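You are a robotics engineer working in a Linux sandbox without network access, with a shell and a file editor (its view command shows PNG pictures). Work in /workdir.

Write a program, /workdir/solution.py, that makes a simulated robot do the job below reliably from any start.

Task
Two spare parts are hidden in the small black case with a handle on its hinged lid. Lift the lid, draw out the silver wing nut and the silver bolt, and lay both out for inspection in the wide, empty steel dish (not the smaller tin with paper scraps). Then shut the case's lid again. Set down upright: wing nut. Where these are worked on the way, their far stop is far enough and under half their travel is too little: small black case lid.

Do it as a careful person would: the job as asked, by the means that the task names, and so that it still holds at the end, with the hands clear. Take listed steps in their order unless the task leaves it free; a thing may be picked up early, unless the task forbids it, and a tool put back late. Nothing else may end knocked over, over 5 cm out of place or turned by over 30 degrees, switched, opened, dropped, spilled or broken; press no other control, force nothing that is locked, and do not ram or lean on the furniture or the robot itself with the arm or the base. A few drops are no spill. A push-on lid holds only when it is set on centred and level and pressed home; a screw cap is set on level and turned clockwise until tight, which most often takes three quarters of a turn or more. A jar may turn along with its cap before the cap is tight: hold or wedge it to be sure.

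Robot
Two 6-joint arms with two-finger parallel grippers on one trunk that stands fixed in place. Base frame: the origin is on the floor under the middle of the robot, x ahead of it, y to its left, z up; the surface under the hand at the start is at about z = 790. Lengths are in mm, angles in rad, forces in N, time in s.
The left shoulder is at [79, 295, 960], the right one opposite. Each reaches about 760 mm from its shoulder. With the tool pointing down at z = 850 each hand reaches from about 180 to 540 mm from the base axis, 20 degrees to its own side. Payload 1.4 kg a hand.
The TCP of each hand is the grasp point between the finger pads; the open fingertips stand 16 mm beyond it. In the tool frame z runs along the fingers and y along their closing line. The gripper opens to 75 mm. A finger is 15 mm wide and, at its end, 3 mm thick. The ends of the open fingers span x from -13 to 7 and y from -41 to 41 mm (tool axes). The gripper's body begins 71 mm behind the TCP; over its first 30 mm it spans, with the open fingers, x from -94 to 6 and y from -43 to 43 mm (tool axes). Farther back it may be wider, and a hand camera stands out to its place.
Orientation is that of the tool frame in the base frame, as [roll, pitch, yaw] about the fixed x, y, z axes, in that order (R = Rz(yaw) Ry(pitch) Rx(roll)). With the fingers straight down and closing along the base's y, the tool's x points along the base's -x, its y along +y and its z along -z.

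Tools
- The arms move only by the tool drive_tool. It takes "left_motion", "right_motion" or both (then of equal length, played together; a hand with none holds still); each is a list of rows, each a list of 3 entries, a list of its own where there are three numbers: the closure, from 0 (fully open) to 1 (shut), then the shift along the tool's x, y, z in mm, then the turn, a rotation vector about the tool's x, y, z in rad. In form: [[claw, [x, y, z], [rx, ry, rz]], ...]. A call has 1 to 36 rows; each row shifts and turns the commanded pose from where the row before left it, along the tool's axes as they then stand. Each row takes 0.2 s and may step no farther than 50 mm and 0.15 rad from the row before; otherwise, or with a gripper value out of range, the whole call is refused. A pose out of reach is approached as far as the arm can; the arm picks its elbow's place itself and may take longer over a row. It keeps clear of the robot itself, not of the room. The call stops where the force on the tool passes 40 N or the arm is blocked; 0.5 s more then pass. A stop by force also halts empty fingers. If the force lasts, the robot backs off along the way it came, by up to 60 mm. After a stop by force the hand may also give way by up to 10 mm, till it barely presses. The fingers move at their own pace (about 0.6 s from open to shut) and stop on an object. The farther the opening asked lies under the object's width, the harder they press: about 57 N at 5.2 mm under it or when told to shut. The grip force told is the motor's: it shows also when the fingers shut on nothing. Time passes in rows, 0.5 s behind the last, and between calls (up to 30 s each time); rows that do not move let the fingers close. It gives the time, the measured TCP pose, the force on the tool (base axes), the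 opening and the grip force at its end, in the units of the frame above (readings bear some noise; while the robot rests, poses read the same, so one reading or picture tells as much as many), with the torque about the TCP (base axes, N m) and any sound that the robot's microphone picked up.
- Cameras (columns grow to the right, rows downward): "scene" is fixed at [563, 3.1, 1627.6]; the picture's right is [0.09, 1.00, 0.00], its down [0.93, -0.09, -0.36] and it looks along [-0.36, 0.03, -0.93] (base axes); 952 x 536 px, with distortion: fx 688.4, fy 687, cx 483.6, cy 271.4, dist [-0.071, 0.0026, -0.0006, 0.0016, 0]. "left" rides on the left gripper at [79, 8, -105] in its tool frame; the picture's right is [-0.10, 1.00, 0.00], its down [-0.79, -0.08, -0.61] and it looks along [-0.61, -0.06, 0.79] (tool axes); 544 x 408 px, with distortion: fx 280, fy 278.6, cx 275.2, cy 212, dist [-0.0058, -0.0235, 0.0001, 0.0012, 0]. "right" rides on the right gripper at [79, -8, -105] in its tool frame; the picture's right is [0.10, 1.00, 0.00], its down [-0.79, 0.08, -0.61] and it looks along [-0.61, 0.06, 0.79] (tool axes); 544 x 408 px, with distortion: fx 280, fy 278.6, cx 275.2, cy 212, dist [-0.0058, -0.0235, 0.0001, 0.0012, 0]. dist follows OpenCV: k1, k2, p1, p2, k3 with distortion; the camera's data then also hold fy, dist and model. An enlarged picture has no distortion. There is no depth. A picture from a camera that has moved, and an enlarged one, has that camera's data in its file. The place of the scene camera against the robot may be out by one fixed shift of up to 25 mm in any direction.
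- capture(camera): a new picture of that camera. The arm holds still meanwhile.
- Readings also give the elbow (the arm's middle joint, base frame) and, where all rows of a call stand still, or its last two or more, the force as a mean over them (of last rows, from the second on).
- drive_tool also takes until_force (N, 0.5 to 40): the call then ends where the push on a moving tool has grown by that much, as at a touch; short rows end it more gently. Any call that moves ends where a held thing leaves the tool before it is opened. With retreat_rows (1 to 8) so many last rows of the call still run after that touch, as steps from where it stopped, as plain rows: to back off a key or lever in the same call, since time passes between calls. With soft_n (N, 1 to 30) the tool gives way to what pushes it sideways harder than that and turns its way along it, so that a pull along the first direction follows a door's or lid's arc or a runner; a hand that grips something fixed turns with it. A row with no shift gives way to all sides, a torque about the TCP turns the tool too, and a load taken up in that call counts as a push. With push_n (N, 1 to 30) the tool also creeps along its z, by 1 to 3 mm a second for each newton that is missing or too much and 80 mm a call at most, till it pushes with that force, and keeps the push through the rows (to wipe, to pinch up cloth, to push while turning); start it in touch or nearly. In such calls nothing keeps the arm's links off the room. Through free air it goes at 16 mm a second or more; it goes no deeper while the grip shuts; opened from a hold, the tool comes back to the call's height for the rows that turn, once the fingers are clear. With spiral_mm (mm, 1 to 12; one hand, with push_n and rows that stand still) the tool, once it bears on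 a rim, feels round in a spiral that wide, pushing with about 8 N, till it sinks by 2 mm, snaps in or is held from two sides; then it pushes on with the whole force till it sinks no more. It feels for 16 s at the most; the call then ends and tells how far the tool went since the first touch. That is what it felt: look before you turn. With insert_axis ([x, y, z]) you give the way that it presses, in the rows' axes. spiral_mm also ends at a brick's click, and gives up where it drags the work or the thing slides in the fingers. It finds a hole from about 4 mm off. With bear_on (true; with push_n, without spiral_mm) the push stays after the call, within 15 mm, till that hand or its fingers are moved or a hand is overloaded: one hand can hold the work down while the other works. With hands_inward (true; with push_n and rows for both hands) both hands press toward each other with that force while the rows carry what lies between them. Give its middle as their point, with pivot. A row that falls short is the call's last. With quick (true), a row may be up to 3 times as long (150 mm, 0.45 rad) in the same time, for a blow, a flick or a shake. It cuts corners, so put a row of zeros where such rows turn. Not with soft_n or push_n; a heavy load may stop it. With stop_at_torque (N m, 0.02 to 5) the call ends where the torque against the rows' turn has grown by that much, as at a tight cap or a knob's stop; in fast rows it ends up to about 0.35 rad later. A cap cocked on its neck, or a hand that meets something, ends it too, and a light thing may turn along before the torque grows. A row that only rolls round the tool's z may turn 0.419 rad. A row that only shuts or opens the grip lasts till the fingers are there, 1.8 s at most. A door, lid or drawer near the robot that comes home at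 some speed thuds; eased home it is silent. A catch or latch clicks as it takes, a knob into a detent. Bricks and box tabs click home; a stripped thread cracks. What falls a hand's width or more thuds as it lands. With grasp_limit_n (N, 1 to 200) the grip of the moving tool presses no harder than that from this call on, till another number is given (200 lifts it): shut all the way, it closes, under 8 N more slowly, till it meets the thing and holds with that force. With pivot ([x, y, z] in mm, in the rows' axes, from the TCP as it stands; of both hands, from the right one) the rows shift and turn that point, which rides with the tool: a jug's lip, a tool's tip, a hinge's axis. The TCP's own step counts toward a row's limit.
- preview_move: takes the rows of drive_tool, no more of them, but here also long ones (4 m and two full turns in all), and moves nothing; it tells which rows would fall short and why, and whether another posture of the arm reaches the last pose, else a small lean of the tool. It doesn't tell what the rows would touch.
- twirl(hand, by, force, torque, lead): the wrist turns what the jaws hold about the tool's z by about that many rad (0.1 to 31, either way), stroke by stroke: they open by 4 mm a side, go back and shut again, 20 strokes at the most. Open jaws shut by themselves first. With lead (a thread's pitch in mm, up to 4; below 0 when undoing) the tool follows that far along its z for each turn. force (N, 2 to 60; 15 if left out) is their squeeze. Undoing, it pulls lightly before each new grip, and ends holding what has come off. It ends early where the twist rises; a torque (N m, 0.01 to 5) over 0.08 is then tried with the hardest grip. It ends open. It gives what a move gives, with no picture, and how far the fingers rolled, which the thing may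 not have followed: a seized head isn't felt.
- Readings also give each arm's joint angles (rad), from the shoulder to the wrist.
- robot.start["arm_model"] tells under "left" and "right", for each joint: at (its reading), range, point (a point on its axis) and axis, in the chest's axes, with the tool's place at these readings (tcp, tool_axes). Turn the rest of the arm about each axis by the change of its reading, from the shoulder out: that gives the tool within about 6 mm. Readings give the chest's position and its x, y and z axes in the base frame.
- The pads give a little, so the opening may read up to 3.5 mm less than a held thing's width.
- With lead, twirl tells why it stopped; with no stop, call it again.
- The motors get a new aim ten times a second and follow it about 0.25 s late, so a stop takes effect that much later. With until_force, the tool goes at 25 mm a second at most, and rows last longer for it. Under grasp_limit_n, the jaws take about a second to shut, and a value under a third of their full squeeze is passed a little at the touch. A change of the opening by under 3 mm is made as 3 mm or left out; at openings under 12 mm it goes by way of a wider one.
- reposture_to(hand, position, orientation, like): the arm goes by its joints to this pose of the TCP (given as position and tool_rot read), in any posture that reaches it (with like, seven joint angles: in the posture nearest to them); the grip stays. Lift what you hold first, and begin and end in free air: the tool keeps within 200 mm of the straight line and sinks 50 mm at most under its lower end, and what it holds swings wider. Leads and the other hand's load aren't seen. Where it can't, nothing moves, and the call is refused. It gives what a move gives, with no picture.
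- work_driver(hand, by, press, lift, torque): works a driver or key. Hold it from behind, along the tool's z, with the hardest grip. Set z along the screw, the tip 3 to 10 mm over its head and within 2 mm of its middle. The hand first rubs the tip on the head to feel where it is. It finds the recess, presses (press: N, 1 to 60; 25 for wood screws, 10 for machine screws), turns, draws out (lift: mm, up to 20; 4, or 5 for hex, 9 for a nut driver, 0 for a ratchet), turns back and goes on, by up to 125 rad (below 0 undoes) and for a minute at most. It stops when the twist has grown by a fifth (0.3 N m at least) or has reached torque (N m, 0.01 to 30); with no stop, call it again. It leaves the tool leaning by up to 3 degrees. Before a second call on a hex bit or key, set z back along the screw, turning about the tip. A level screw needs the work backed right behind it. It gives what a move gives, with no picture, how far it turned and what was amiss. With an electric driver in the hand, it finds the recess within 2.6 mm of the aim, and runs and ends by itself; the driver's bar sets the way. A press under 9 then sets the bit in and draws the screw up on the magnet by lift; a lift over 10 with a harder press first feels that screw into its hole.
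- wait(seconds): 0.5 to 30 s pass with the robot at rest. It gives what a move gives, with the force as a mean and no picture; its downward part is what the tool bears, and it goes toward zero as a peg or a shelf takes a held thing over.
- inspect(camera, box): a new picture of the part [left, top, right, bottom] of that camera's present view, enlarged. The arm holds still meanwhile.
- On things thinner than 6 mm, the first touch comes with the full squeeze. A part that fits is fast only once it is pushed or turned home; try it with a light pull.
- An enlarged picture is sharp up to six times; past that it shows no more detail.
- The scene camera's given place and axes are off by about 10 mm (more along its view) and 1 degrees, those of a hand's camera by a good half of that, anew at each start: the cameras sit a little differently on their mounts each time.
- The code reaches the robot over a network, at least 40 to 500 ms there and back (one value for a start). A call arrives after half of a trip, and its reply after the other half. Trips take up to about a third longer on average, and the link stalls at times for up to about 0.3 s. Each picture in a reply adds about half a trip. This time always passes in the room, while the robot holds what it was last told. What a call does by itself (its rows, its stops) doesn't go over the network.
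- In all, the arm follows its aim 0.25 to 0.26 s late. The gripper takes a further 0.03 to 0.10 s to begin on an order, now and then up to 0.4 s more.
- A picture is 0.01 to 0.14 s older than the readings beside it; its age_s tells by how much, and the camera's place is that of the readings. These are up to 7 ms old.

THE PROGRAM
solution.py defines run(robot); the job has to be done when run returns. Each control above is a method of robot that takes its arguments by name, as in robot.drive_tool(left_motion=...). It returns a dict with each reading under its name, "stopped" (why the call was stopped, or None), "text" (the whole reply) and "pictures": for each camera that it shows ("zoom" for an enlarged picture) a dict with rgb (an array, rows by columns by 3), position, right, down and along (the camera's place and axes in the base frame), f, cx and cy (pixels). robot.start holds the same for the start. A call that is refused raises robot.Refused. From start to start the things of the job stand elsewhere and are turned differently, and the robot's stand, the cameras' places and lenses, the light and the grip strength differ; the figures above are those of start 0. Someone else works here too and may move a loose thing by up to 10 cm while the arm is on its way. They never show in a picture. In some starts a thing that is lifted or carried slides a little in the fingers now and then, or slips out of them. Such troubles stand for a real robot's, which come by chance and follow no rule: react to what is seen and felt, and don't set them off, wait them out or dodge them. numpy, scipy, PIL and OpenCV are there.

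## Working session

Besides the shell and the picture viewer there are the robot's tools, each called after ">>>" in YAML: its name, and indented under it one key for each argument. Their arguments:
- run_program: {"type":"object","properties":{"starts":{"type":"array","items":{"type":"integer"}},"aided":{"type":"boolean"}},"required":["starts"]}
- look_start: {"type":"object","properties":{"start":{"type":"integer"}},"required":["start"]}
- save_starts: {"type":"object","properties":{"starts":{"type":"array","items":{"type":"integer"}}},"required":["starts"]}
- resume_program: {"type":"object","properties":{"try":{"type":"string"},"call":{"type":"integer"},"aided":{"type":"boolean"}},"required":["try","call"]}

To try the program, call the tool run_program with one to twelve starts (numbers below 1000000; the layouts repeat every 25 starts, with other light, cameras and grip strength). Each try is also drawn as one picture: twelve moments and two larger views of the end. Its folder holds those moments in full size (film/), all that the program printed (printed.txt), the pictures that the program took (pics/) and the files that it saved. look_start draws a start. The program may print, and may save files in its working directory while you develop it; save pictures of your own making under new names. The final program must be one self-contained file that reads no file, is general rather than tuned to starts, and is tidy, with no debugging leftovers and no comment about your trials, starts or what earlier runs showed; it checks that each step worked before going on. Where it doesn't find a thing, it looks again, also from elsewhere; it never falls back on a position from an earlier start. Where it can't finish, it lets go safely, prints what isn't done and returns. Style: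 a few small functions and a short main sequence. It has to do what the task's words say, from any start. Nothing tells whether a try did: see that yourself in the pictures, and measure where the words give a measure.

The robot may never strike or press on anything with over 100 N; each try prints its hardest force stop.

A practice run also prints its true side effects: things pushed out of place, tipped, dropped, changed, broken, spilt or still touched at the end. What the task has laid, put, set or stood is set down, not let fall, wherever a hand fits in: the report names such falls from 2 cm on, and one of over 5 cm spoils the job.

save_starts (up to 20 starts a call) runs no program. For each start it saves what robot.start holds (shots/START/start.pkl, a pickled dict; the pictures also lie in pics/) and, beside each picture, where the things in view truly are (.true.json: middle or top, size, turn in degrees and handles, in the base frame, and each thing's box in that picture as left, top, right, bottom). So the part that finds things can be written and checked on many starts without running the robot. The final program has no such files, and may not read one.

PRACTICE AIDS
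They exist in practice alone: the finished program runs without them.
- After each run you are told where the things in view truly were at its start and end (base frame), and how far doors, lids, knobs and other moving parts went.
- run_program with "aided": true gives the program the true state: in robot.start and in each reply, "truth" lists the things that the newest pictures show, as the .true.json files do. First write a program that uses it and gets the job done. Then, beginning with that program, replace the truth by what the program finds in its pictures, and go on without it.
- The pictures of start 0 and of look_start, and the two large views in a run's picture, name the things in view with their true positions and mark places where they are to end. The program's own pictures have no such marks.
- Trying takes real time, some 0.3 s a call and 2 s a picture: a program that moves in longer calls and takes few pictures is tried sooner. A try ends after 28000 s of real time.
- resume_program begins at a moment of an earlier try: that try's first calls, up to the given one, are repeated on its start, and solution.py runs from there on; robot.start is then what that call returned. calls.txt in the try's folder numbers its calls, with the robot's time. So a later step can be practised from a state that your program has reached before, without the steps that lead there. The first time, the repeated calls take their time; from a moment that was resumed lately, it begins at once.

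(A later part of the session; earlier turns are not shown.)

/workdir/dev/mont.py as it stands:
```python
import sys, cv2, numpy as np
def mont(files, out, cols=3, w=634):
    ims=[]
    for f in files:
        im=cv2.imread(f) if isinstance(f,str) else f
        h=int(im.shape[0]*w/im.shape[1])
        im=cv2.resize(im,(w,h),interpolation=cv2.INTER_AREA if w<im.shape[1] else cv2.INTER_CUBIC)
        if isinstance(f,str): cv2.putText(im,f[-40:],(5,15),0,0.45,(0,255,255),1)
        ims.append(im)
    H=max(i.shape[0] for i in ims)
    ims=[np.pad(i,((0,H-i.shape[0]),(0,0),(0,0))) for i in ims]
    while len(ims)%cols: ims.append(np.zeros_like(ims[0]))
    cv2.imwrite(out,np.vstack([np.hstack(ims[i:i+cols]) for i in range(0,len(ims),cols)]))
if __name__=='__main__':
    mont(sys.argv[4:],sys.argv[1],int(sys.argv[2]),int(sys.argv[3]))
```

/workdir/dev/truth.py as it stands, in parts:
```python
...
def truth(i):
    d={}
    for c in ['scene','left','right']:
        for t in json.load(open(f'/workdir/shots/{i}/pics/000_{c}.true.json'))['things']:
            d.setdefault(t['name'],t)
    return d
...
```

```bash
cd /workdir && cat src/job.py dev/hook.py dev/spy.py dev/base.py dev/rep.py dev/sh.py
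```

```text
# ---------------------------------------------------------------- the job

PARK = {"left": tool_at((200, 450, 990)), "right": tool_at((200, -450, 990))}
MATCH = 0.45


class Job:
    def __init__(self, robot):
        self.robot, self.bench = robot, Bench()
        self.arms = [Arm(robot, side) for side in PARK]
        self.left, self.holding = self.arms[0], None

    # -- getting about

    def travel(self, arm, goal, opening=None, part=None, held=None):
        """Move one hand to a pose by a free way, with the other one parked."""
        for other in self.arms:
            if other is not arm:
                self.park(other)
        points = hand_points(max(arm.asked, opening or 0))
        if held is not None:
            points = np.vstack([points, apply(held, part.points)])
        arm.go(*self.bench.route(arm, goal, points, part), opening=opening)

    def park(self, arm):
        goal = PARK[arm.side]
        if apart(arm.aim, goal) > 5:
            known = self.bench.case is not None and self.bench.dish is not None
            arm.go(*(self.bench.route(arm, goal, hand_points(arm.asked)) if known else [goal]))

    # -- looking

    def overview(self):
        for arm in self.arms:
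            self.park(arm)
        return View(self.robot.capture(camera="scene")["pictures"]["scene"])

    def survey(self):
        view = self.overview()
        case, dish = search_case(view), search_dish(view)
        if case is None or dish is None:
            raise Trouble("case or dish is not to be seen")
        self.bench.case, self.bench.lid, self.bench.dish = level(case.frame, TABLE), case.lid, level(dish, TABLE)

    def see_case(self, view, **options):
        fit = read_case(view, self.bench.case, **options)
        print('  case', fit.share, fit.lid, fit.frame[:3, 3])
        if fit.share < 0.6:
            raise Trouble("the case is not where it was")
        self.bench.update("case", fit.frame)
        self.bench.lid = fit.lid

    def see_dish(self, view):
        frame, share = fit_dish(view, self.bench.dish, 48)
        print('  dish', share, frame[:3, 3])
        if share < 0.65:
            raise Trouble("the dish is not where it was")
        self.bench.update("dish", frame)

    def view_case(self):
        self.travel(self.left, self.bench.case @ tool_at((0, -5, 155), -90, -20), OPEN)
        self.see_case(self.left.look(), search=48, yaws=(-8, 0, 8))

    # -- the lid

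    def on_lid(self, point, angle, pitch, back=0.0):
        return self.bench.case @ tool_at(apply(lid_frame(angle), point), -90, pitch) @ shift(z=-back)

    def at_handle(self, angle, back=3.0):
        return self.on_lid(HANDLE, angle, -45 + 0.45 * angle, back)

    def over_handle(self, angle):
        """Where the fingers leave the handle of the raised lid without brushing the lid."""
        return self.at_handle(angle, 68) @ shift(y=8) @ turn("x", -12)

    def raise_by_handle(self):
        arm = self.left
        self.travel(arm, self.at_handle(0, 50), 34)
        self.see_case(arm.look(), tilt=0.02)
        if self.bench.lid > 10:
            return
        arm.approach(self.at_handle(0, 18), self.at_handle(0))
        arm.go(opening=16)
        arm.go(*[self.at_handle(a) for a in range(5, 85, 5)])
        arm.go(opening=22)
        arm.go(self.at_handle(80, 15), self.over_handle(80), step=12)
        self.bench.lid = 76

    def lower_by_handle(self):
        arm, angle = self.left, self.bench.lid
        self.travel(arm, self.over_handle(angle), 26)
        arm.go(self.at_handle(angle, 20), self.at_handle(angle), step=12)
        arm.go(opening=16)
        arm.go(*[self.at_handle(a) for a in np.r_[np.arange(angle, 22, -5), np.arange(20, -2, -1.2)]])
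        arm.go(opening=34)
        arm.go(self.at_handle(0, 50), step=15)
        self.bench.lid = 0

    def swing_by_edge(self, goal):
        """Straddle the raised lid's free edge and lead it to an angle."""
        arm, angle = self.left, self.bench.lid
        self.travel(arm, self.on_lid(LID_EDGE, angle, -20, 42), 46)
        self.see_case(arm.look(), tilt=0.02)
        angle = self.bench.lid
        if angle < 40:
            return
        lead = shift(y=14 if goal > angle else -16)
        arm.go(self.on_lid(LID_EDGE, angle, -20), step=15)
        arm.go(self.on_lid(LID_EDGE, goal, -20) @ lead, step=8)
        arm.go(self.on_lid(LID_EDGE, goal, -20), self.on_lid(LID_EDGE, goal, -20, 42), step=12)
        self.bench.lid = goal

    def open_lid(self):
        for _ in range(6):
            self.view_case()
            if self.bench.lid > 95:
                return
            if self.bench.lid < 20:
                self.raise_by_handle()
            self.swing_by_edge(100)
        raise Trouble("the lid does not stay open")

    def shut_lid(self):
        for _ in range(6):
            self.view_case()
            if self.bench.lid < 5:
                return
            if self.bench.lid > 84:
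                self.swing_by_edge(75)
            else:
                self.lower_by_handle()
        raise Trouble("the lid does not shut")

    # -- the parts

    def spot_part(self, arm, part, ground, reach, depth=2.0, rest=None):
        """Look closely for a part around the origin of a surface's frame; notes where it lies."""
        view = arm.zoom(ground[:3, 3] + (0, 0, 8), 0.7 * reach + 26)
        holder = self.bench.holder(ground[:3, 3])
        if holder != "table":
            view.clear = view.clear * view.cover(self.bench.mouth(holder))
        spot, found, score = find_part(view, part, ground, reach, depth, rest)
        print('  part', part.name, holder, round(score, 2), spot[:3, 3], round(heading(spot)), found)
        if score < (MATCH if rest is None else MATCH - 0.12):
            return False
        self.bench.parts[part] = Lying(spot, found)
        return True

    def search_in_case(self, part):
        self.view_case()
        ys = (-30, 30) if part is NUT else (30, -30)
        return any(self.spot_part(self.left, part, self.bench.floor("case") @ shift(y=y), 32) for y in ys)

    def see_again(self, arm, part, reach, depth=2.0):
        spot, rest = self.bench.parts.pop(part)
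        if not self.spot_part(arm, part, spot, reach, depth, rest):
            raise Trouble(f"the {part.name} is not where it was")
        return self.bench.parts[part].spot

    def see_holder(self, arm, point):
        holder = self.bench.holder(point)
        if holder == "case":
            self.see_case(arm.look(), tilt=0.02)
        if holder == "dish":
            self.see_dish(arm.look())

    def destination(self, arm, part, grasp, relay=True):
        """Where to set a part down: in the dish, or else on the table where the other hand can take it there."""
        for place in self.bench.places(arm, part, grasp, "dish"):
            return place
        if relay:
            for place in self.bench.places(arm, part, grasp, "table")[:6]:
                if self.choose(part, place, relay=False):
                    return place

    def choose(self, part, lying, relay=True):
        """An arm and a grasp that bring a part on toward the dish, or None."""
        options = sorted((option for arm in self.arms for option in self.bench.grasps(arm, part, lying)), key=lambda o: o[0])
        for by_relay in {False, relay}:
            tried = set()
            for cost, arm, grasp in options:
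                key = arm, grasp.held.round(2).tobytes()
                if key not in tried and (by_relay or cost < options[0][0] + 1) and self.destination(arm, part, grasp, by_relay):
                    return arm, grasp
                tried.add(key)

    def straddle(self, arm, part, grasp):
        """From just above a part, lower the open fingers to both sides of it; tells whether they are well placed."""
        spot = self.see_again(arm, part, 8)
        rest = self.bench.parts[part].rest
        arm.settle(above(spot @ grasp.tool, LOW))
        height = arm.touch_down(spot @ grasp.tool)
        print('  touch', round(height, 1), 'reading', (inv(spot @ grasp.tool) @ arm.tool)[:3, 3])
        if height > 7:
            return False
        if not self.spot_part(arm, part, spot @ shift(z=height), 8, 1.0, rest):
            return True
        miss = (inv(self.bench.parts[part].spot @ grasp.tool) @ arm.tool)[:3, 3]
        print('  miss', miss)
        return abs(miss[0]) < grasp.hold.slack

    def pick(self, arm, part, grasp):
        planned = self.bench.parts[part].spot
        self.travel(arm, hover(planned @ grasp.tool), grasp.hold.opening)
        self.see_holder(arm, planned[:3, 3])
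        goal = self.see_again(arm, part, 20) @ grasp.tool
        if self.bench.clearance(apply(goal, hand_points(grasp.hold.opening)), part) < -0.5:
            raise Trouble(f"the {part.name} has been moved")
        arm.approach(above(goal, LOW + 16), above(goal, LOW))
        for last in (False, False, True):
            if self.straddle(arm, part, grasp) or last:
                break
            arm.go(above(arm.aim, LOW + 8), step=12)
        arm.go(opening=0)
        print('  grip', arm.opening)
        if abs(arm.opening - grasp.hold.width) > 4.5:
            arm.go(opening=grasp.hold.opening)
            raise Trouble(f"the fingers did not shut on the {part.name}")
        self.holding = arm, part, grasp
        del self.bench.parts[part]
        arm.go(above(arm.aim, LOW), hover(arm.aim), step=12)
        print('  lifted', arm.opening)

    def place(self, arm, part, grasp):
        lying = self.destination(arm, part, grasp)
        self.travel(arm, hover(lying.spot @ inv(grasp.held)), part=part, held=grasp.held)
        print('  carried', arm.opening)
        self.bench.parts[part] = lying
        self.see_holder(arm, lying.spot[:3, 3])
        lying = self.bench.parts[part]
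        arm.zoom(apply(arm.tool, (0, 0, 10)), 40)
        goal = lying.spot @ inv(grasp.held)
        arm.approach(above(goal, LOW + 12), above(goal, LOW))
        arm.touch_down(goal)
        print('  touched', (inv(lying.spot) @ arm.tool @ grasp.held)[:3, 3], arm.opening)
        arm.go(opening=grasp.hold.opening)
        self.holding = None
        arm.go(hover(arm.aim), step=12)
        self.see_again(arm, part, 16)

    def lay_out(self, part):
        for _ in range(8):
            try:
                if self.holding and self.holding[0].opening < 3:
                    self.holding = None
                    self.bench.parts.pop(part, None)
                    self.overview()
                if self.holding:
                    self.place(*self.holding)
                    continue
                if part not in self.bench.parts and not self.search_in_case(part):
                    break
                lying = self.bench.parts[part]
                if self.bench.holder(lying.spot[:3, 3]) == "dish" and lying.rest == 0:
                    return
                arm, grasp = self.choose(part, lying)
                print('grasp', part.name, arm.side, np.degrees(Rot.from_matrix(grasp.tool[:3, :3]).as_euler('xyz')), apply(grasp.tool, (1.5, 0, 16)))
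                self.pick(arm, part, grasp)
            except Trouble as trouble:
                print('TROUBLE', trouble)
                for arm in self.arms:
                    if arm.aim[2, 3] < CARRY:
                        arm.go(hover(arm.aim))
        self.overview()
        raise Trouble(f"the {part.name} is lost")


def run(robot):
    job = Job(robot)
    job.survey()
    job.open_lid()
    for part in (NUT, BOLT):
        job.lay_out(part)
    job.shut_lid()
    job.overview()

# ---- development hooks
import pickle, time
np.set_printoptions(precision=1, suppress=True, linewidth=170)
class Spy:
    def __init__(s, robot):
        s.robot=robot; s.start=robot.start; s.Refused=robot.Refused; s.truth={}; s.n=0; s.keep(robot.start); s.tag=''
    def keep(s, r):
        s.last=r
        for x in r.get('truth') or []: s.truth[x['name']]=x
    def __getattr__(s, k):
        f=getattr(s.robot,k)
        def g(**kw):
            r=f(**kw); s.n+=1; s.keep(r)
            if r.get('stopped') and 'as much as was asked' not in r['stopped']: print('   [call %d stopped: %s]'%(s.n,r['stopped']))
            if 'heard' in r['text']: print('   [call %d %s]'%(s.n,r['text'][r['text'].index('heard'):][:60].strip()))
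            if k in('capture','inspect') and kw['camera']=='scene': record(s,'scene',list(r['pictures'].values())[0])
            return r
        return g
def record(spy,cam,pic,**kw):
    with open('shots.pkl','ab') as f: pickle.dump(dict(cam=cam,pic=pic,truth=dict(spy.truth),call=spy.n,tag=spy.tag,**kw),f)
_view=Arm.view
def _v(s,picture):
    record(s.robot,s.side,picture,tool=s.tool,aim=s.aim,opening=s.opening,mount=s.mount)
    return _view(s,picture)
Arm.view=_v
def show(T): return '%s rot %s'%(T[:3,3],np.degrees(rotvec(T[:3,:3])))
_run=run
def run(robot):
    spy=Spy(robot)
    def wrap(name):
        f=getattr(Job,name)
        def g(s,*a,**k):
            spy.tag=name+' '+' '.join(x.name for x in a if isinstance(x,Part)); print('>',spy.tag,'call',spy.n); t=time.process_time()
            try: return f(s,*a,**k)
            finally:
                if name in('pick','place'): print('   truth',[(n,x['centre'],x.get('yaw'),x.get('tilt'),x.get('foot_top_z')) for n,x in spy.truth.items() if n in('wing nut','bolt')])
        setattr(Job,name,g)
    for n in 'survey raise_by_handle lower_by_handle swing_by_edge pick place view_case'.split(): wrap(n)
    import sys,traceback
    out=sys.stdout; sys.stdout=open('log.txt','w',buffering=1)
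    try: _run(spy)
    except Exception: traceback.print_exc(file=sys.stdout)
    print('cpu',round(time.process_time())); sys.stdout=out
    print(''.join([l for l in open('log.txt') if 'TROUBLE' in l or 'Trouble:' in l or 'Error' in l or 'stopped' in l or 'heard' in l or 'cpu' in l]))
import sys,pickle,glob,os,time
for f in 'head motion vision fingers arm case dish parts plan job'.split():
    if os.path.exists(f'/workdir/src/{f}.py'): exec(compile(open(f'/workdir/src/{f}.py').read(),f'/workdir/src/{f}.py','exec'))
np.set_printoptions(precision=2,suppress=True,linewidth=170)
from mont import mont
from truth import truth,start
def canvas(view,k=2,gamma=0.7):
    im=(255*(np.clip(view.rgb[...,::-1],0,255)/255)**gamma).astype(np.uint8)
    return cv2.resize(im,None,fx=k,fy=k,interpolation=cv2.INTER_CUBIC)
def dots(im,px,col,k=2,r=1):
    for u in np.reshape(px,(-1,2)):
        if np.abs(u).max()<5000: cv2.circle(im,tuple(int(round(v*16)) for v in (u+.5)*k-.5),int(r*16),col,-1,cv2.LINE_AA,4)
def label(im,t): cv2.putText(im,str(t),(5,int(im.shape[1]/22)),0,im.shape[1]/750,(0,255,255),max(1,im.shape[1]//500)); return im
def draw_case(v,C,a,k=2):
    im=canvas(v,k); b,l,n=case_outline(v,C,a); px=v.project(apply(C,np.vstack([b,apply(lid_frame(a),l)])))
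    ok=sample(v.clear,px)>.99; dots(im,px[ok],(0,0,255),k,1.5); return im
def load(run):
    d=glob.glob(f'/workdir/runs/{int(run):03d}_*')[0]; out=[]
    with open(d+'/shots.pkl','rb') as f:
        while True:
            try: out.append(pickle.load(f))
            except EOFError: return out
def view_of(s):
    v=View(s['pic'])
    if s['cam']!='scene':
        v.tool=s['tool']; v.camera=v.tool@s['mount']; hide_hand(v,s['opening'])
    return v
def loadd(d):
    out=[]
    with open('/workdir/runs/'+d+'/shots.pkl','rb') as f:
        while True:
            try: out.append(pickle.load(f))
            except EOFError: return out
def true_case(s):
    c=s['truth']['small black case']; return shift(*c['centre'][:2],790)@turn('z',c['yaw']+90)
def true_lid(s): return s['truth']['small black case lid']['now']
def draw_dish(v,D,k=2):
    im=canvas(v,k,.9); p,n=dish_lines(v,D); px=v.project(apply(D,p)); dots(im,px[sample(v.clear,px)>.99],(0,0,255),k,1.5); return im
def crop(im,v,P,k,half):
    u=(v.project(P)*k).astype(int); u=np.clip(u,0,im.shape[1::-1]); im=np.pad(im,((half,half),(half,half),(0,0))); return im[u[1]:u[1]+2*half,u[0]:u[0]+2*half].copy()
def true_dish(s): return shift(*s['truth']['steel parts dish']['centre'][:2],790)
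def draw_part(im,v,part,spot,rest,k=1,col=(0,0,255)):
    F=spot@part.rests[rest]; p,n=part.lines(v,F); dots(im,v.project(apply(F,p)),col,k,1.2); return im
import sys,glob,re
# rep.py run [pattern]: short report of a batch
for d in sorted(glob.glob('/workdir/runs/%03d_*'%int(sys.argv[1])),key=lambda d:int(re.search(r'start(\d+)',d).group(1))):
    print('==',d.split('/')[-1])
    pat=sys.argv[2] if len(sys.argv)>2 else 'TROUBLE|Trouble:|Error|stopped|heard'
    for l in open(d+'/log.txt'):
        if re.search(pat,l): print(l.rstrip()[:190])
from base import *
# sh.py run_dir idx cols width
def loadd(d):
    out=[]
    with open('/workdir/runs/'+d+'/shots.pkl','rb') as f:
        while True:
            try: out.append(pickle.load(f))
            except EOFError: return out
if __name__=='__main__':
    S=loadd(sys.argv[1]); idx=eval(sys.argv[2]) if sys.argv[2]!='all' else range(len(S))
    mont([label(S[i]['pic']['rgb'][...,::-1].copy(),f"{i} c{S[i]['call']} {S[i]['tag']}") for i in idx if i<len(S)],'m.png',int(sys.argv[3]),int(sys.argv[4])); print(len(S))
```

```bash
cd /workdir && cat runs/015_start2/log.txt | head -80; cat runs/015_start2/calls.txt | sed -n 30,55p | cut -c1-220; cd dev && python3 sh.py 015_start2 "range(6,15)" 3 520
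```

```text
> survey  call 0
> view_case  call 3
  case 1.0 0.005050402127670263 [448.6 141.9 792.6]
> raise_by_handle  call 5
  case 1.0 0.004400577628134209 [449.6 140.2 793.4]
> swing_by_edge  call 13
  case 0.8947368421052632 75.32266466559302 [451.4 140.5 791.4]
> view_case  call 18
  case 0.9724137931034482 100.04258405614343 [451.7 141.3 791.7]
> view_case  call 20
  case 0.9722222222222222 100.03751887870858 [451.1 141.  791.2]
  part wing nut case 0.84 [450.6 106.4 796.7] 90 0
grasp wing nut left [175.9  15.   -1.1] [0.  0.  1.3]
> pick wing nut call 23
  case 0.9932885906040269 99.97068773292176 [453.2 143.2 790.5]
  part wing nut case 0.83 [452.5 108.3 796.2] 89 0
  part wing nut case 0.83 [452.  109.4 796.4] 89 0
  touch 0.6 reading [-0.4 -0.7 -0.6]
  part wing nut case 0.75 [451.9 112.5 797.1] 90 0
  miss [-3.1 -0.7  1.1]
  grip 11.3
  lifted 11.3
   truth [('wing nut', [444.0, 118.0, 848.0], -90.0, 2, [838.0, 858.0]), ('bolt', [451.0, 180.0, 803.0], -89.0, 0, [794.0, 811.0])]
> place wing nut call 36
  carried 11.3
  dish 0.956989247311828 [ 405.1 -130.8  795.3]
  touched [-0.3 -0.4  7.7] 11.3
  part wing nut dish 0.36 [381.9 -99.7 809.7] 125 0
   truth [('wing nut', [387.0, -90.0, 815.0], -47.0, 50, [794.0, 836.0]), ('bolt', [451.0, 180.0, 803.0], -89.0, 0, [794.0, 811.0])]
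> view_case  call 49
  case 0.9420289855072463 100.01125530431973 [452.7 142.2 792.1]
  part bolt case 0.63 [453.2 171.3 795.5] 91 0
grasp bolt left [176.    5.   -0.3] [2.  0.  0.4]
> pick bolt call 52
  case 0.907563025210084 100.03003732319165 [452.2 143.9 791.6]
  part bolt case 0.67 [452.3 174.  795.1] 91 0
  part bolt case 0.61 [452.1 175.5 795.9] 90 0
  touch -1.1 reading [0.5 0.2 1. ]
  part bolt case 0.54 [452.5 176.3 794.8] 91 0
  miss [-0.4 -0.1  0.1]
  grip 8.6
  lifted 8.6
   truth [('wing nut', [387.0, -90.0, 815.0], -47.0, 50, [794.0, 836.0]), ('bolt', [445.0, 182.0, 851.0], -89.0, 1, [842.0, 861.0])]
> place bolt call 66
  carried 8.6
  touched [1.7 0.7 3.2] 8.6
  part bolt table 0.51 [371.2  33.8 792.7] 140 0
   truth [('wing nut', [387.0, -90.0, 815.0], -47.0, 50, [794.0, 836.0]), ('bolt', [375.0, 41.0, 799.0], -40.0, 0, [790.0, 807.0])]
grasp bolt right [180.   5. 180.] [2.  0.  0.4]
> pick bolt call 76
  part bolt table 0.54 [376.1  44.3 791.5] 144 0
  part bolt table 0.58 [382.7  39.7 791. ] 143 0
  touch 8.1 reading [-1.5  3.  -8. ]
  part bolt table 0.62 [374.9  43.5 790.7] 146 0
  touch 2.9 reading [-0.1 -1.9 -2.9]
  part bolt table 0.59 [376.3  44.  792.8] 145 0
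  miss [-0.9 -0.7 -0.8]
  grip 8.6
  lifted 8.6
   truth [('wing nut', [387.0, -90.0, 815.0], -47.0, 50, [794.0, 836.0]), ('bolt', [374.0, 40.0, 848.0], -38.0, 1, [839.0, 857.0])]
> place bolt call 102
  carried 8.6
  dish 0.9117647058823529 [ 406.9 -124.5  791.7]
  touched [0.3 0.2 0.3] 8.6
  part bolt dish 0.54 [ 404.7 -146.6  806.7] -1 0
   truth [('wing nut', [387.0, -90.0, 815.0], -47.0, 50, [794.0, 836.0]), ('bolt', [407.0, -145.0, 813.0], 176.0, 0, [804.0, 821.0])]
> view_case  call 113
  case 0.9698795180722891 100.05254623806323 [451.7 140.8 791.4]
> swing_by_edge  call 116
  case 0.9947643979057592 100.03177707394232 [452.7 144.1 790.8]
> view_case  call 121
  case 0.9479768786127167 75.89188335371972 [452.1 140.8 790.4]
> lower_by_handle  call 123
   [call 127 heard: thud]
> view_case  call 129
  case 0.9873417721518988 0.007751646475540021 [452.5 141.2 791.8]
cpu 18
30 46.6 s drive_tool
31 47.6 s drive_tool
32 48.6 s drive_tool
33 50.4 s drive_tool
34 50.7 s inspect
35 52.4 s drive_tool
36 54.5 s drive_tool
37 56.9 s drive_tool
38 57.2 s capture
39 57.8 s inspect
40 58.9 s drive_tool
41 60.1 s drive_tool
42 61.4 s drive_tool
43 62.6 s drive_tool
44 63.9 s drive_tool
45 65.5 s drive_tool
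46 66.6 s drive_tool
47 67.8 s drive_tool
48 69.4 s drive_tool
49 69.7 s inspect
50 72.5 s drive_tool
51 72.8 s capture
52 73.9 s inspect
53 78.1 s drive_tool
54 78.4 s capture
55 79.0 s inspect
34
```

View /workdir/dev/m.png

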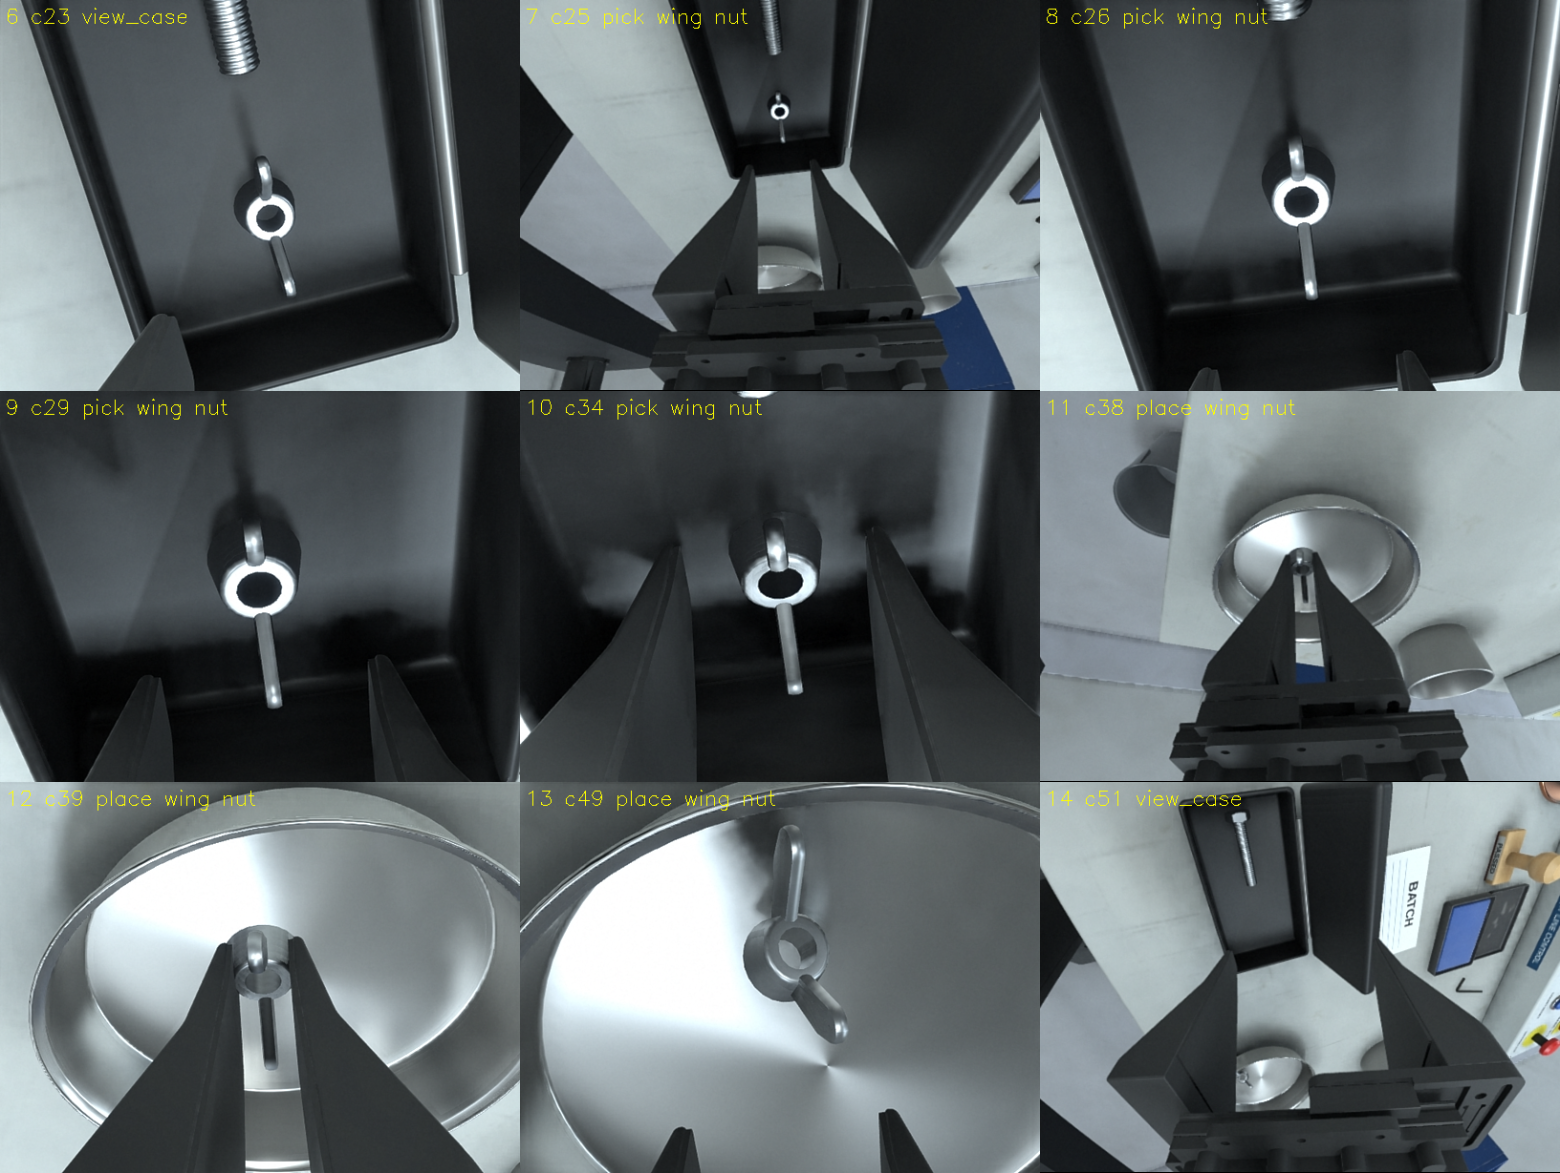

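```bash
cd /workdir && cat solution.py | head -40
```

```text
import numpy as np
def run(robot):
    r=robot.start
    def rep(t,r): print(t,r['left_position'],r['left_force'],r['left_opening'],[(x['name'],x['centre'],x['tilt'],x['yaw'],x['foot_top_z']) for x in r.get('truth') or [] if x['name'] in('wing nut',)])
    rep('now',r)
    rep('seen',{**r,**robot.capture(camera='left')})
    print(r['text'][:600])
```

>>> resume_program:
  try: "015_start2"
  call: 46
  aided: true

```text
start 2: the program ran to its end; ended at 67 s after 1 calls; force stops 0; side effects: wing nut is still touched; picture: runs/016_start2/film.png
truly, at the start (base frame, mm): small black case lid middle [451.0, 150.0, 835.0], turned to -0.0 degrees (shut 0.0, open 100.0); screw dish top [410.0, -122.0, 804.0], turned -172.0 degrees; steel parts dish middle [410.0, -122.0, 811.0], turned -172.0 degrees; small black case middle [450.0, 150.0, 808.0], turned -90.0 degrees; short white plate middle [615.0, 380.0, 795.0], turned 1.0 degrees; batch card middle [615.0, 90.0, 791.0], turned -87.0 degrees; liner paper wad middle [610.0, -191.0, 801.0]; scrap tin middle [630.0, -200.0, 820.0], turned -90.0 degrees
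truly, at the end (base frame, mm): small black case lid middle [507.0, 150.0, 865.0], turned to 100.0 degrees (shut 0.0, open 100.0); wing nut middle [387.0, -101.0, 821.0], turned -59.0 degrees; screw dish top [410.0, -122.0, 804.0], turned -172.0 degrees; bolt middle [451.0, 180.0, 803.0], turned -89.0 degrees; steel parts dish middle [410.0, -122.0, 811.0], turned -172.0 degrees; liner paper wad middle [610.0, -191.0, 801.0]; small black case middle [451.0, 150.0, 808.0], turned -89.0 degrees; scrap tin middle [630.0, -200.0, 820.0], turned -90.0 degrees; liner paper wad middle [628.0, -220.0, 803.0]; liner paper wad middle [649.0, -193.0, 799.0]; batch card middle [615.0, 90.0, 791.0], turned -87.0 degrees; ink pad middle [760.0, 30.0, 798.0], turned -90.0 degrees; hex key middle [800.0, -90.0, 792.0], turned -20.0 degrees; rubber stamp middle [760.0, 130.0, 829.0], turned -90.0 degrees
truly, parts that move: small black case lid turns from 0 (shut) to 100 (open) degrees: -0 at the start, -0 to 100 on the way, 100 at the end
now [382.7, -105.9, 833.8] [4.9, -4.9, 1.3] 11.3 []
seen [382.7, -105.9, 833.8] [4.9, -4.9, 1.3] 11.3 [('wing nut', [387.0, -101.0, 821.0], 2, -59.0, [810.0, 831.0])]
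clock: 66.6
left_position: [382.7, -105.9, 833.8]
left_tool_rot: [-3.119, 0.274, 2.098]
left_force: [4.9, -4.9, 1.3]
left_moment: [-0.01, 0.0, -0.02]
left_opening: 11.3
left_gripper_force: 55.4
left_joint angles: [0.892, 1.023, 0.0, 0.867, 0.983, 1.508, -0.148]
left_elbow: [214.0, 108.9, 1096.8]
right_position: [198.9, -450.2, 990.8]
right_tool_rot: [-3.138, -0.003, 3.138]
right_force: [1.2, 0.3, -0.2]
right_moment: [0.03, 0.06, 0.0]
right_opening: 74.9
right_gripper_force: 0.1
right_joint angles: [-0.684, -0.133, 0.0, 1.908, 1.368, 1.576, -0.681]
right_elbow: [47.9, -289.9, 1222.0]
left joint
```

```bash
cd /workdir && cat > solution.py <<'E'
import numpy as np
from scipy.spatial.transform import Rotation as Rot
np.set_printoptions(precision=1,suppress=True)
def run(robot):
    r=robot.start
    R=Rot.from_euler('xyz',r['left_tool_rot']).as_matrix()
    def rep(t,r): print(t,r['clock'],r['left_position'],r['left_force'],r['left_moment'],r['left_opening'],r.get('stopped'))
    def see():
        print('   ',[(x['centre'],x['tilt'],x['yaw'],x['foot_top_z']) for x in robot.capture(camera='left').get('truth') or [] if x['name'] in('wing nut',)])
    rep('now',r)
    for i in range(14):
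        r=robot.drive_tool(left_motion=[[1,(R.T@[0,0,-3]).tolist(),[0,0,0]]]); rep(-3*(i+1),r)
        if i in(5,7,9,13): see()
    for i in range(12):
        r=robot.drive_tool(left_motion=[[1,(R.T@[0,0,3]).tolist(),[0,0,0]]]); rep(-42+3*(i+1),r)
E
```

```text
(no output)
```

>>> resume_program:
  try: "015_start2"
  call: 43
  aided: true

```text
start 2: the program ran to its end; ended at 91 s after 30 calls; force stops 0; side effects: wing nut is still touched; picture: runs/017_start2/film.png
truly, at the start (base frame, mm): small black case lid middle [451.0, 150.0, 835.0], turned to -0.0 degrees (shut 0.0, open 100.0); screw dish top [410.0, -122.0, 804.0], turned -172.0 degrees; steel parts dish middle [410.0, -122.0, 811.0], turned -172.0 degrees; small black case middle [450.0, 150.0, 808.0], turned -90.0 degrees; short white plate middle [615.0, 380.0, 795.0], turned 1.0 degrees; batch card middle [615.0, 90.0, 791.0], turned -87.0 degrees; liner paper wad middle [610.0, -191.0, 801.0]; scrap tin middle [630.0, -200.0, 820.0], turned -90.0 degrees
truly, at the end (base frame, mm): small black case lid middle [507.0, 150.0, 865.0], turned to 100.0 degrees (shut 0.0, open 100.0); wing nut middle [388.0, -101.0, 815.0], turned -59.0 degrees; screw dish top [410.0, -122.0, 804.0], turned -172.0 degrees; bolt middle [451.0, 180.0, 803.0], turned -89.0 degrees; steel parts dish middle [410.0, -122.0, 811.0], turned -172.0 degrees; liner paper wad middle [610.0, -191.0, 801.0]; small black case middle [451.0, 150.0, 808.0], turned -89.0 degrees; scrap tin middle [630.0, -200.0, 820.0], turned -90.0 degrees; liner paper wad middle [628.0, -220.0, 803.0]; liner paper wad middle [649.0, -193.0, 799.0]; batch card middle [615.0, 90.0, 791.0], turned -87.0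 degrees; ink pad middle [760.0, 30.0, 798.0], turned -90.0 degrees; hex key middle [800.0, -90.0, 792.0], turned -20.0 degrees; rubber stamp middle [760.0, 130.0, 829.0], turned -90.0 degrees
truly, parts that move: small black case lid turns from 0 (shut) to 100 (open) degrees: -0 at the start, -0 to 100 on the way, 100 at the end
now 62.6 [383.2, -106.6, 837.4] [5.9, -5.9, 2.1] [0.02, 0.0, -0.02] 11.3 None
-3 63.6 [382.6, -106.3, 833.0] [3.3, -4.7, 1.0] [0.06, 0.09, -0.06] 11.3 None
-6 64.7 [383.3, -106.6, 832.6] [-0.3, -0.3, 2.8] [0.04, 0.01, -0.02] 11.3 None
-9 65.7 [383.3, -107.0, 830.0] [0.8, 0.2, 1.1] [0.02, 0.01, 0.04] 11.3 None
-12 66.7 [383.7, -107.1, 826.9] [0.5, -1.3, 1.4] [0.04, -0.02, -0.03] 11.3 None
-15 67.7 [383.7, -107.7, 826.3] [0.8, 0.1, 2.5] [0.03, 0.06, 0.0] 11.3 None
-18 68.7 [384.2, -107.6, 826.1] [4.2, -5.3, 5.1] [0.11, 0.02, 0.0] 11.3 None
    [([389.0, -102.0, 814.0], 1, -59.0, [804.0, 824.0])]
-21 70.2 [384.0, -107.8, 826.0] [4.5, -4.9, 4.9] [0.1, 0.08, -0.04] 11.3 None
-24 71.2 [384.2, -107.6, 825.9] [5.4, -5.4, 6.4] [0.09, 0.01, -0.02] 11.3 None
    [([389.0, -103.0, 814.0], 1, -59.0, [804.0, 823.0])]
-27 72.7 [384.5, -107.4, 825.4] [-2.5, 3.1, 5.2] [0.07, 0.02, 0.0] 11.3 None
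-30 73.8 [384.2, -107.6, 825.2] [-2.6, 3.3, 7.2] [0.09, 0.09, 0.01] 11.3 None
    [([389.0, -103.0, 814.0], 1, -59.0, [804.0, 823.0])]
-33 75.3 [383.9, -108.3, 825.2] [2.9, -3.8, 8.6] [0.14, 0.08, -0.02] 11.3 None
-36 76.3 [383.6, -108.7, 825.2] [4.7, -5.1, 9.7] [0.15, 0.08, -0.06] 11.3 None
-39 77.3 [383.9, -108.6, 824.8] [2.9, -3.5, 11.1] [0.17, 0.07, -0.03] 11.3 None
-42 78.3 [383.9, -108.8, 824.7] [2.9, -3.6, 11.0] [0.16, 0.05, -0.04] 11.3 None
    [([389.0, -103.0, 814.0], 1, -59.0, [804.0, 823.0])]
-39 79.8 [384.4, -108.6, 824.8] [0.6, -0.5, 9.7] [0.17, 0.11, -0.02] 11.3 None
-36 80.8 [384.9, -108.5, 825.1] [-1.2, 1.6, 8.3] [0.14, 0.06, -0.02] 11.3 None
-33 81.9 [384.8, -108.6, 825.2] [0.4, 0.4, 8.1] [0.12, 0.07, -0.03] 11.3 None
-30 83.1 [385.1, -108.4, 825.5] [0.4, 1.0, 6.8] [0.13, 0.02, -0.02] 11.3 None
-27 84.2 [385.3, -108.2, 825.6] [-1.9, 1.8, 4.8] [0.12, 0.02, -0.05] 11.3 None
-24 85.2 [385.7, -107.9, 825.8] [-4.4, 4.9, 2.9] [0.04, 0.03, 0.03] 11.3 None
-21 86.2 [385.1, -108.4, 825.8] [-5.4, 8.2, 2.1] [0.0, 0.01, -0.01] 11.3 None
-18 87.2 [385.0, -108.5, 825.9] [-8.0, 10.2, 0.5] [-0.05, -0.04, 0.0] 11.3 None
-15 88.2 [384.8, -108.4, 826.1] [-6.4, 7.8, -0.4] [-0.01, -0.01, 0.01] 11.3 None
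-12 89.2 [384.2, -108.1, 826.2] [-5.3, 6.6, 0.3] [-0.06, -0.08, -0.01] 11.3 None
-9 90.2 [383.1, -107.1, 827.1] [-7.1, 10.3, -0.4] [-0.09, -0.05, -0.05] 11.3 None
-6 91.2 [382.6, -106.3, 828.6] [-3.8, 3.9, -0.1] [-0.03, -0.05, 0.01] 11.3 None
```

```bash
cd /workdir && ls shots | tr '\n' ' ' | cut -c1-400; cat dev/truth.py dev/fake.py dev/plans.py; cd dev; python3 - <<'E'
from base import *
for i in range(15):
    t=truth(i); t=t if isinstance(t,dict) else {x['name']:x for x in t}
    c=t['small black case']['centre']
    print(i,c[:2],t['small black case']['yaw'],[(n[:10],round(x['centre'][0]-c[0]),round(x['centre'][1]-c[1]),round(x['foot_top_z'][1]-790)) for n,x in t.items() if 'centre' in x and 'foot_top_z' in x and 'case' not in n and 'wad' not in n and x['centre'][0]-c[0]<230])
E
```

```text
0 1 10 11 12 13 14 2 3 4 5 6 7 8 9 
import json,glob,pickle,sys
import numpy as np
def truth(i):
    d={}
    for c in ['scene','left','right']:
        for t in json.load(open(f'/workdir/shots/{i}/pics/000_{c}.true.json'))['things']:
            d.setdefault(t['name'],t)
    return d
def start(i): return pickle.load(open(f'/workdir/shots/{i}/start.pkl','rb'))
if __name__=='__main__':
  for i in range(15):
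    d=truth(i); s=start(i)
    l=d['small black case lid']; c=d['small black case']; di=d['steel parts dish']; sd=d.get('screw dish')
    print(i,'case',c['centre'],c['size'],c['yaw'],'lid',l['centre'],l['handles'],l['axis'],l['pivot'],l['shut_open'])
    print('    dish',di['centre'],di['size'],sd['top'],sd['size'],'L',s['left_position'],'R',s['right_position'],'cam',s['pictures']['scene']['position'],s['pictures']['scene']['f'],s['pictures']['scene']['rgb'].shape, s['pictures']['left']['f'],s['pictures']['left']['rgb'].shape, s['chest position'])
    print('    ',[k for k in d])
from base import *
class FakeRobot:
    def __init__(s,i): s.start=start(i)
def setup(i,case=None,dish=None):
    job=Job(FakeRobot(i)); T={x['name']:x for x in truth(i)} if isinstance(truth(i),list) else truth(i)
    c=T['small black case']['centre'] if case is None else case; d=T['steel parts dish']['centre'] if dish is None else dish
    b=job.bench; b.case=shift(c[0],c[1],TABLE); b.dish=shift(d[0],d[1],TABLE); b.lid=100
    b.parts={NUT:Lying(b.floor('case')@shift(y=-35)@turn('z',90),0),BOLT:Lying(b.floor('case')@shift(y=30)@turn('z',90),0)}
    for a in job.arms: a.aim=PARK[a.side]
    return job
from fake import *
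for i in map(int,sys.argv[1:]):
    job=setup(i); b=job.bench; t=time.time()
    print(i,b.case[:2,3],b.dish[:2,3],end=' ')
    for part in (NUT,BOLT):
        r=job.choose(part,b.parts[part])
        if r:
            p=job.destination(r[0],part,r[1]); print('|',r[0].side,np.degrees(Rot.from_matrix(r[1].tool[:3, :3]).as_euler('xyz')).round(),apply(r[1].tool,(1.5,0,16)).round(),b.holder(p.spot[:3,3]),p.spot[:2,3].round(),round(heading(p.spot)),end=' ')
    print('%.1fs'%(time.time()-t))
0 [400.0, 100.0] -90.0 [('steel part', -3, -194, 42), ('short whit', 165, 230, 10), ('batch card', 165, -60, 2), ('scrap tin', 180, -350, 60)]
1 [450.0, 150.0] -90.0 [('steel part', -53, -340, 42), ('batch card', 165, -60, 2), ('scrap tin', 180, -350, 60)]
2 [450.0, 150.0] -90.0 [('steel part', -40, -272, 42), ('short whit', 165, 230, 10), ('batch card', 165, -60, 2), ('scrap tin', 180, -350, 60)]
3 [450.0, 100.0] -90.0 [('steel part', -35, -215, 42), ('short whit', 165, 230, 10), ('batch card', 165, -60, 2), ('scrap tin', 180, -350, 60)]
4 [400.0, 100.0] -90.0 [('steel part', 17, -308, 42), ('batch card', 165, -60, 2), ('short whit', 165, 230, 10), ('scrap tin', 180, -350, 60)]
5 [450.0, 100.0] -90.0 [('steel part', -55, -187, 42), ('batch card', 165, -60, 2), ('short whit', 165, 230, 10), ('scrap tin', 180, -350, 60)]
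6 [450.0, 100.0] -90.0 [('steel part', 5, -347, 42), ('batch card', 165, -60, 2), ('short whit', 165, 230, 10), ('scrap tin', 180, -350, 60)]
7 [450.0, 100.0] -90.0 [('steel part', -15, -317, 42), ('short whit', 165, 230, 10), ('batch card', 165, -60, 2)]
8 [400.0, 100.0] -90.0 [('steel part', -80, -267, 42), ('batch card', 165, -60, 2), ('short whit', 165, 230, 10), ('scrap tin', 180, -350, 60)]
9 [400.0, 100.0] -90.0 [('steel part', -39, -353, 42), ('short whit', 165, 230, 10), ('batch card', 165, -60, 2), ('scrap tin', 180, -350, 60)]
10 [400.0, 150.0] -90.0 [('steel part', -34, -259, 42), ('short whit', 165, 230, 10), ('batch card', 165, -60, 2), ('scrap tin', 180, -350, 60)]
11 [450.0, 100.0] -90.0 [('steel part', -36, -325, 42), ('batch card', 165, -60, 2), ('short whit', 165, 230, 10)]
12 [450.0, 150.0] -90.0 [('steel part', -73, -225, 42), ('batch card', 165, -60, 2), ('short whit', 165, 230, 10), ('scrap tin', 180, -350, 60)]
13 [400.0, 150.0] -90.0 [('steel part', 0, -313, 42), ('short whit', 165, 230, 10), ('batch card', 165, -60, 2), ('scrap tin', 180, -350, 60)]
14 [350.0, 100.0] -90.0 [('steel part', -29, -188, 42), ('batch card', 165, -60, 2), ('short whit', 165, 230, 10), ('scrap tin', 180, -350, 60)]
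```

```bash
cd /workdir && cat > solution.py <<'E'
import numpy as np
def run(robot):
    r=robot.start
    print(r['left_position'],r['left_opening'],[(x['centre'],x['tilt'],x['yaw'],x['foot_top_z']) for x in robot.capture(camera='left').get('truth') or [] if x['name'] in('wing nut',)])
E
```

```text
(no output)
```

>>> resume_program:
  try: "015_start2"
  call: 47
  aided: true

```text
start 2: the program ran to its end; ended at 68 s after 1 calls; force stops 0; side effects: wing nut tipped; picture: runs/018_start2/film.png
truly, at the start (base frame, mm): small black case lid middle [451.0, 150.0, 835.0], turned to -0.0 degrees (shut 0.0, open 100.0); screw dish top [410.0, -122.0, 804.0], turned -172.0 degrees; steel parts dish middle [410.0, -122.0, 811.0], turned -172.0 degrees; small black case middle [450.0, 150.0, 808.0], turned -90.0 degrees; short white plate middle [615.0, 380.0, 795.0], turned 1.0 degrees; batch card middle [615.0, 90.0, 791.0], turned -87.0 degrees; liner paper wad middle [610.0, -191.0, 801.0]; scrap tin middle [630.0, -200.0, 820.0], turned -90.0 degrees
truly, at the end (base frame, mm): small black case lid middle [507.0, 150.0, 865.0], turned to 100.0 degrees (shut 0.0, open 100.0); wing nut middle [387.0, -90.0, 815.0], turned -47.0 degrees; screw dish top [410.0, -122.0, 804.0], turned -172.0 degrees; bolt middle [451.0, 180.0, 803.0], turned -89.0 degrees; steel parts dish middle [410.0, -122.0, 811.0], turned -172.0 degrees; liner paper wad middle [610.0, -191.0, 801.0]; small black case middle [451.0, 150.0, 808.0], turned -89.0 degrees; scrap tin middle [630.0, -200.0, 820.0], turned -90.0 degrees; liner paper wad middle [628.0, -220.0, 803.0]; liner paper wad middle [649.0, -193.0, 799.0]; batch card middle [615.0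, 90.0, 791.0], turned -87.0 degrees; ink pad middle [760.0, 30.0, 798.0], turned -90.0 degrees; hex key middle [800.0, -90.0, 792.0], turned -20.0 degrees; rubber stamp middle [760.0, 130.0, 829.0], turned -90.0 degrees
truly, parts that move: small black case lid turns from 0 (shut) to 100 (open) degrees: -0 at the start, -0 to 100 on the way, 100 at the end
[382.4, -106.1, 833.6] 30.4 [([387.0, -90.0, 815.0], 50, -47.0, [794.0, 836.0])]
```

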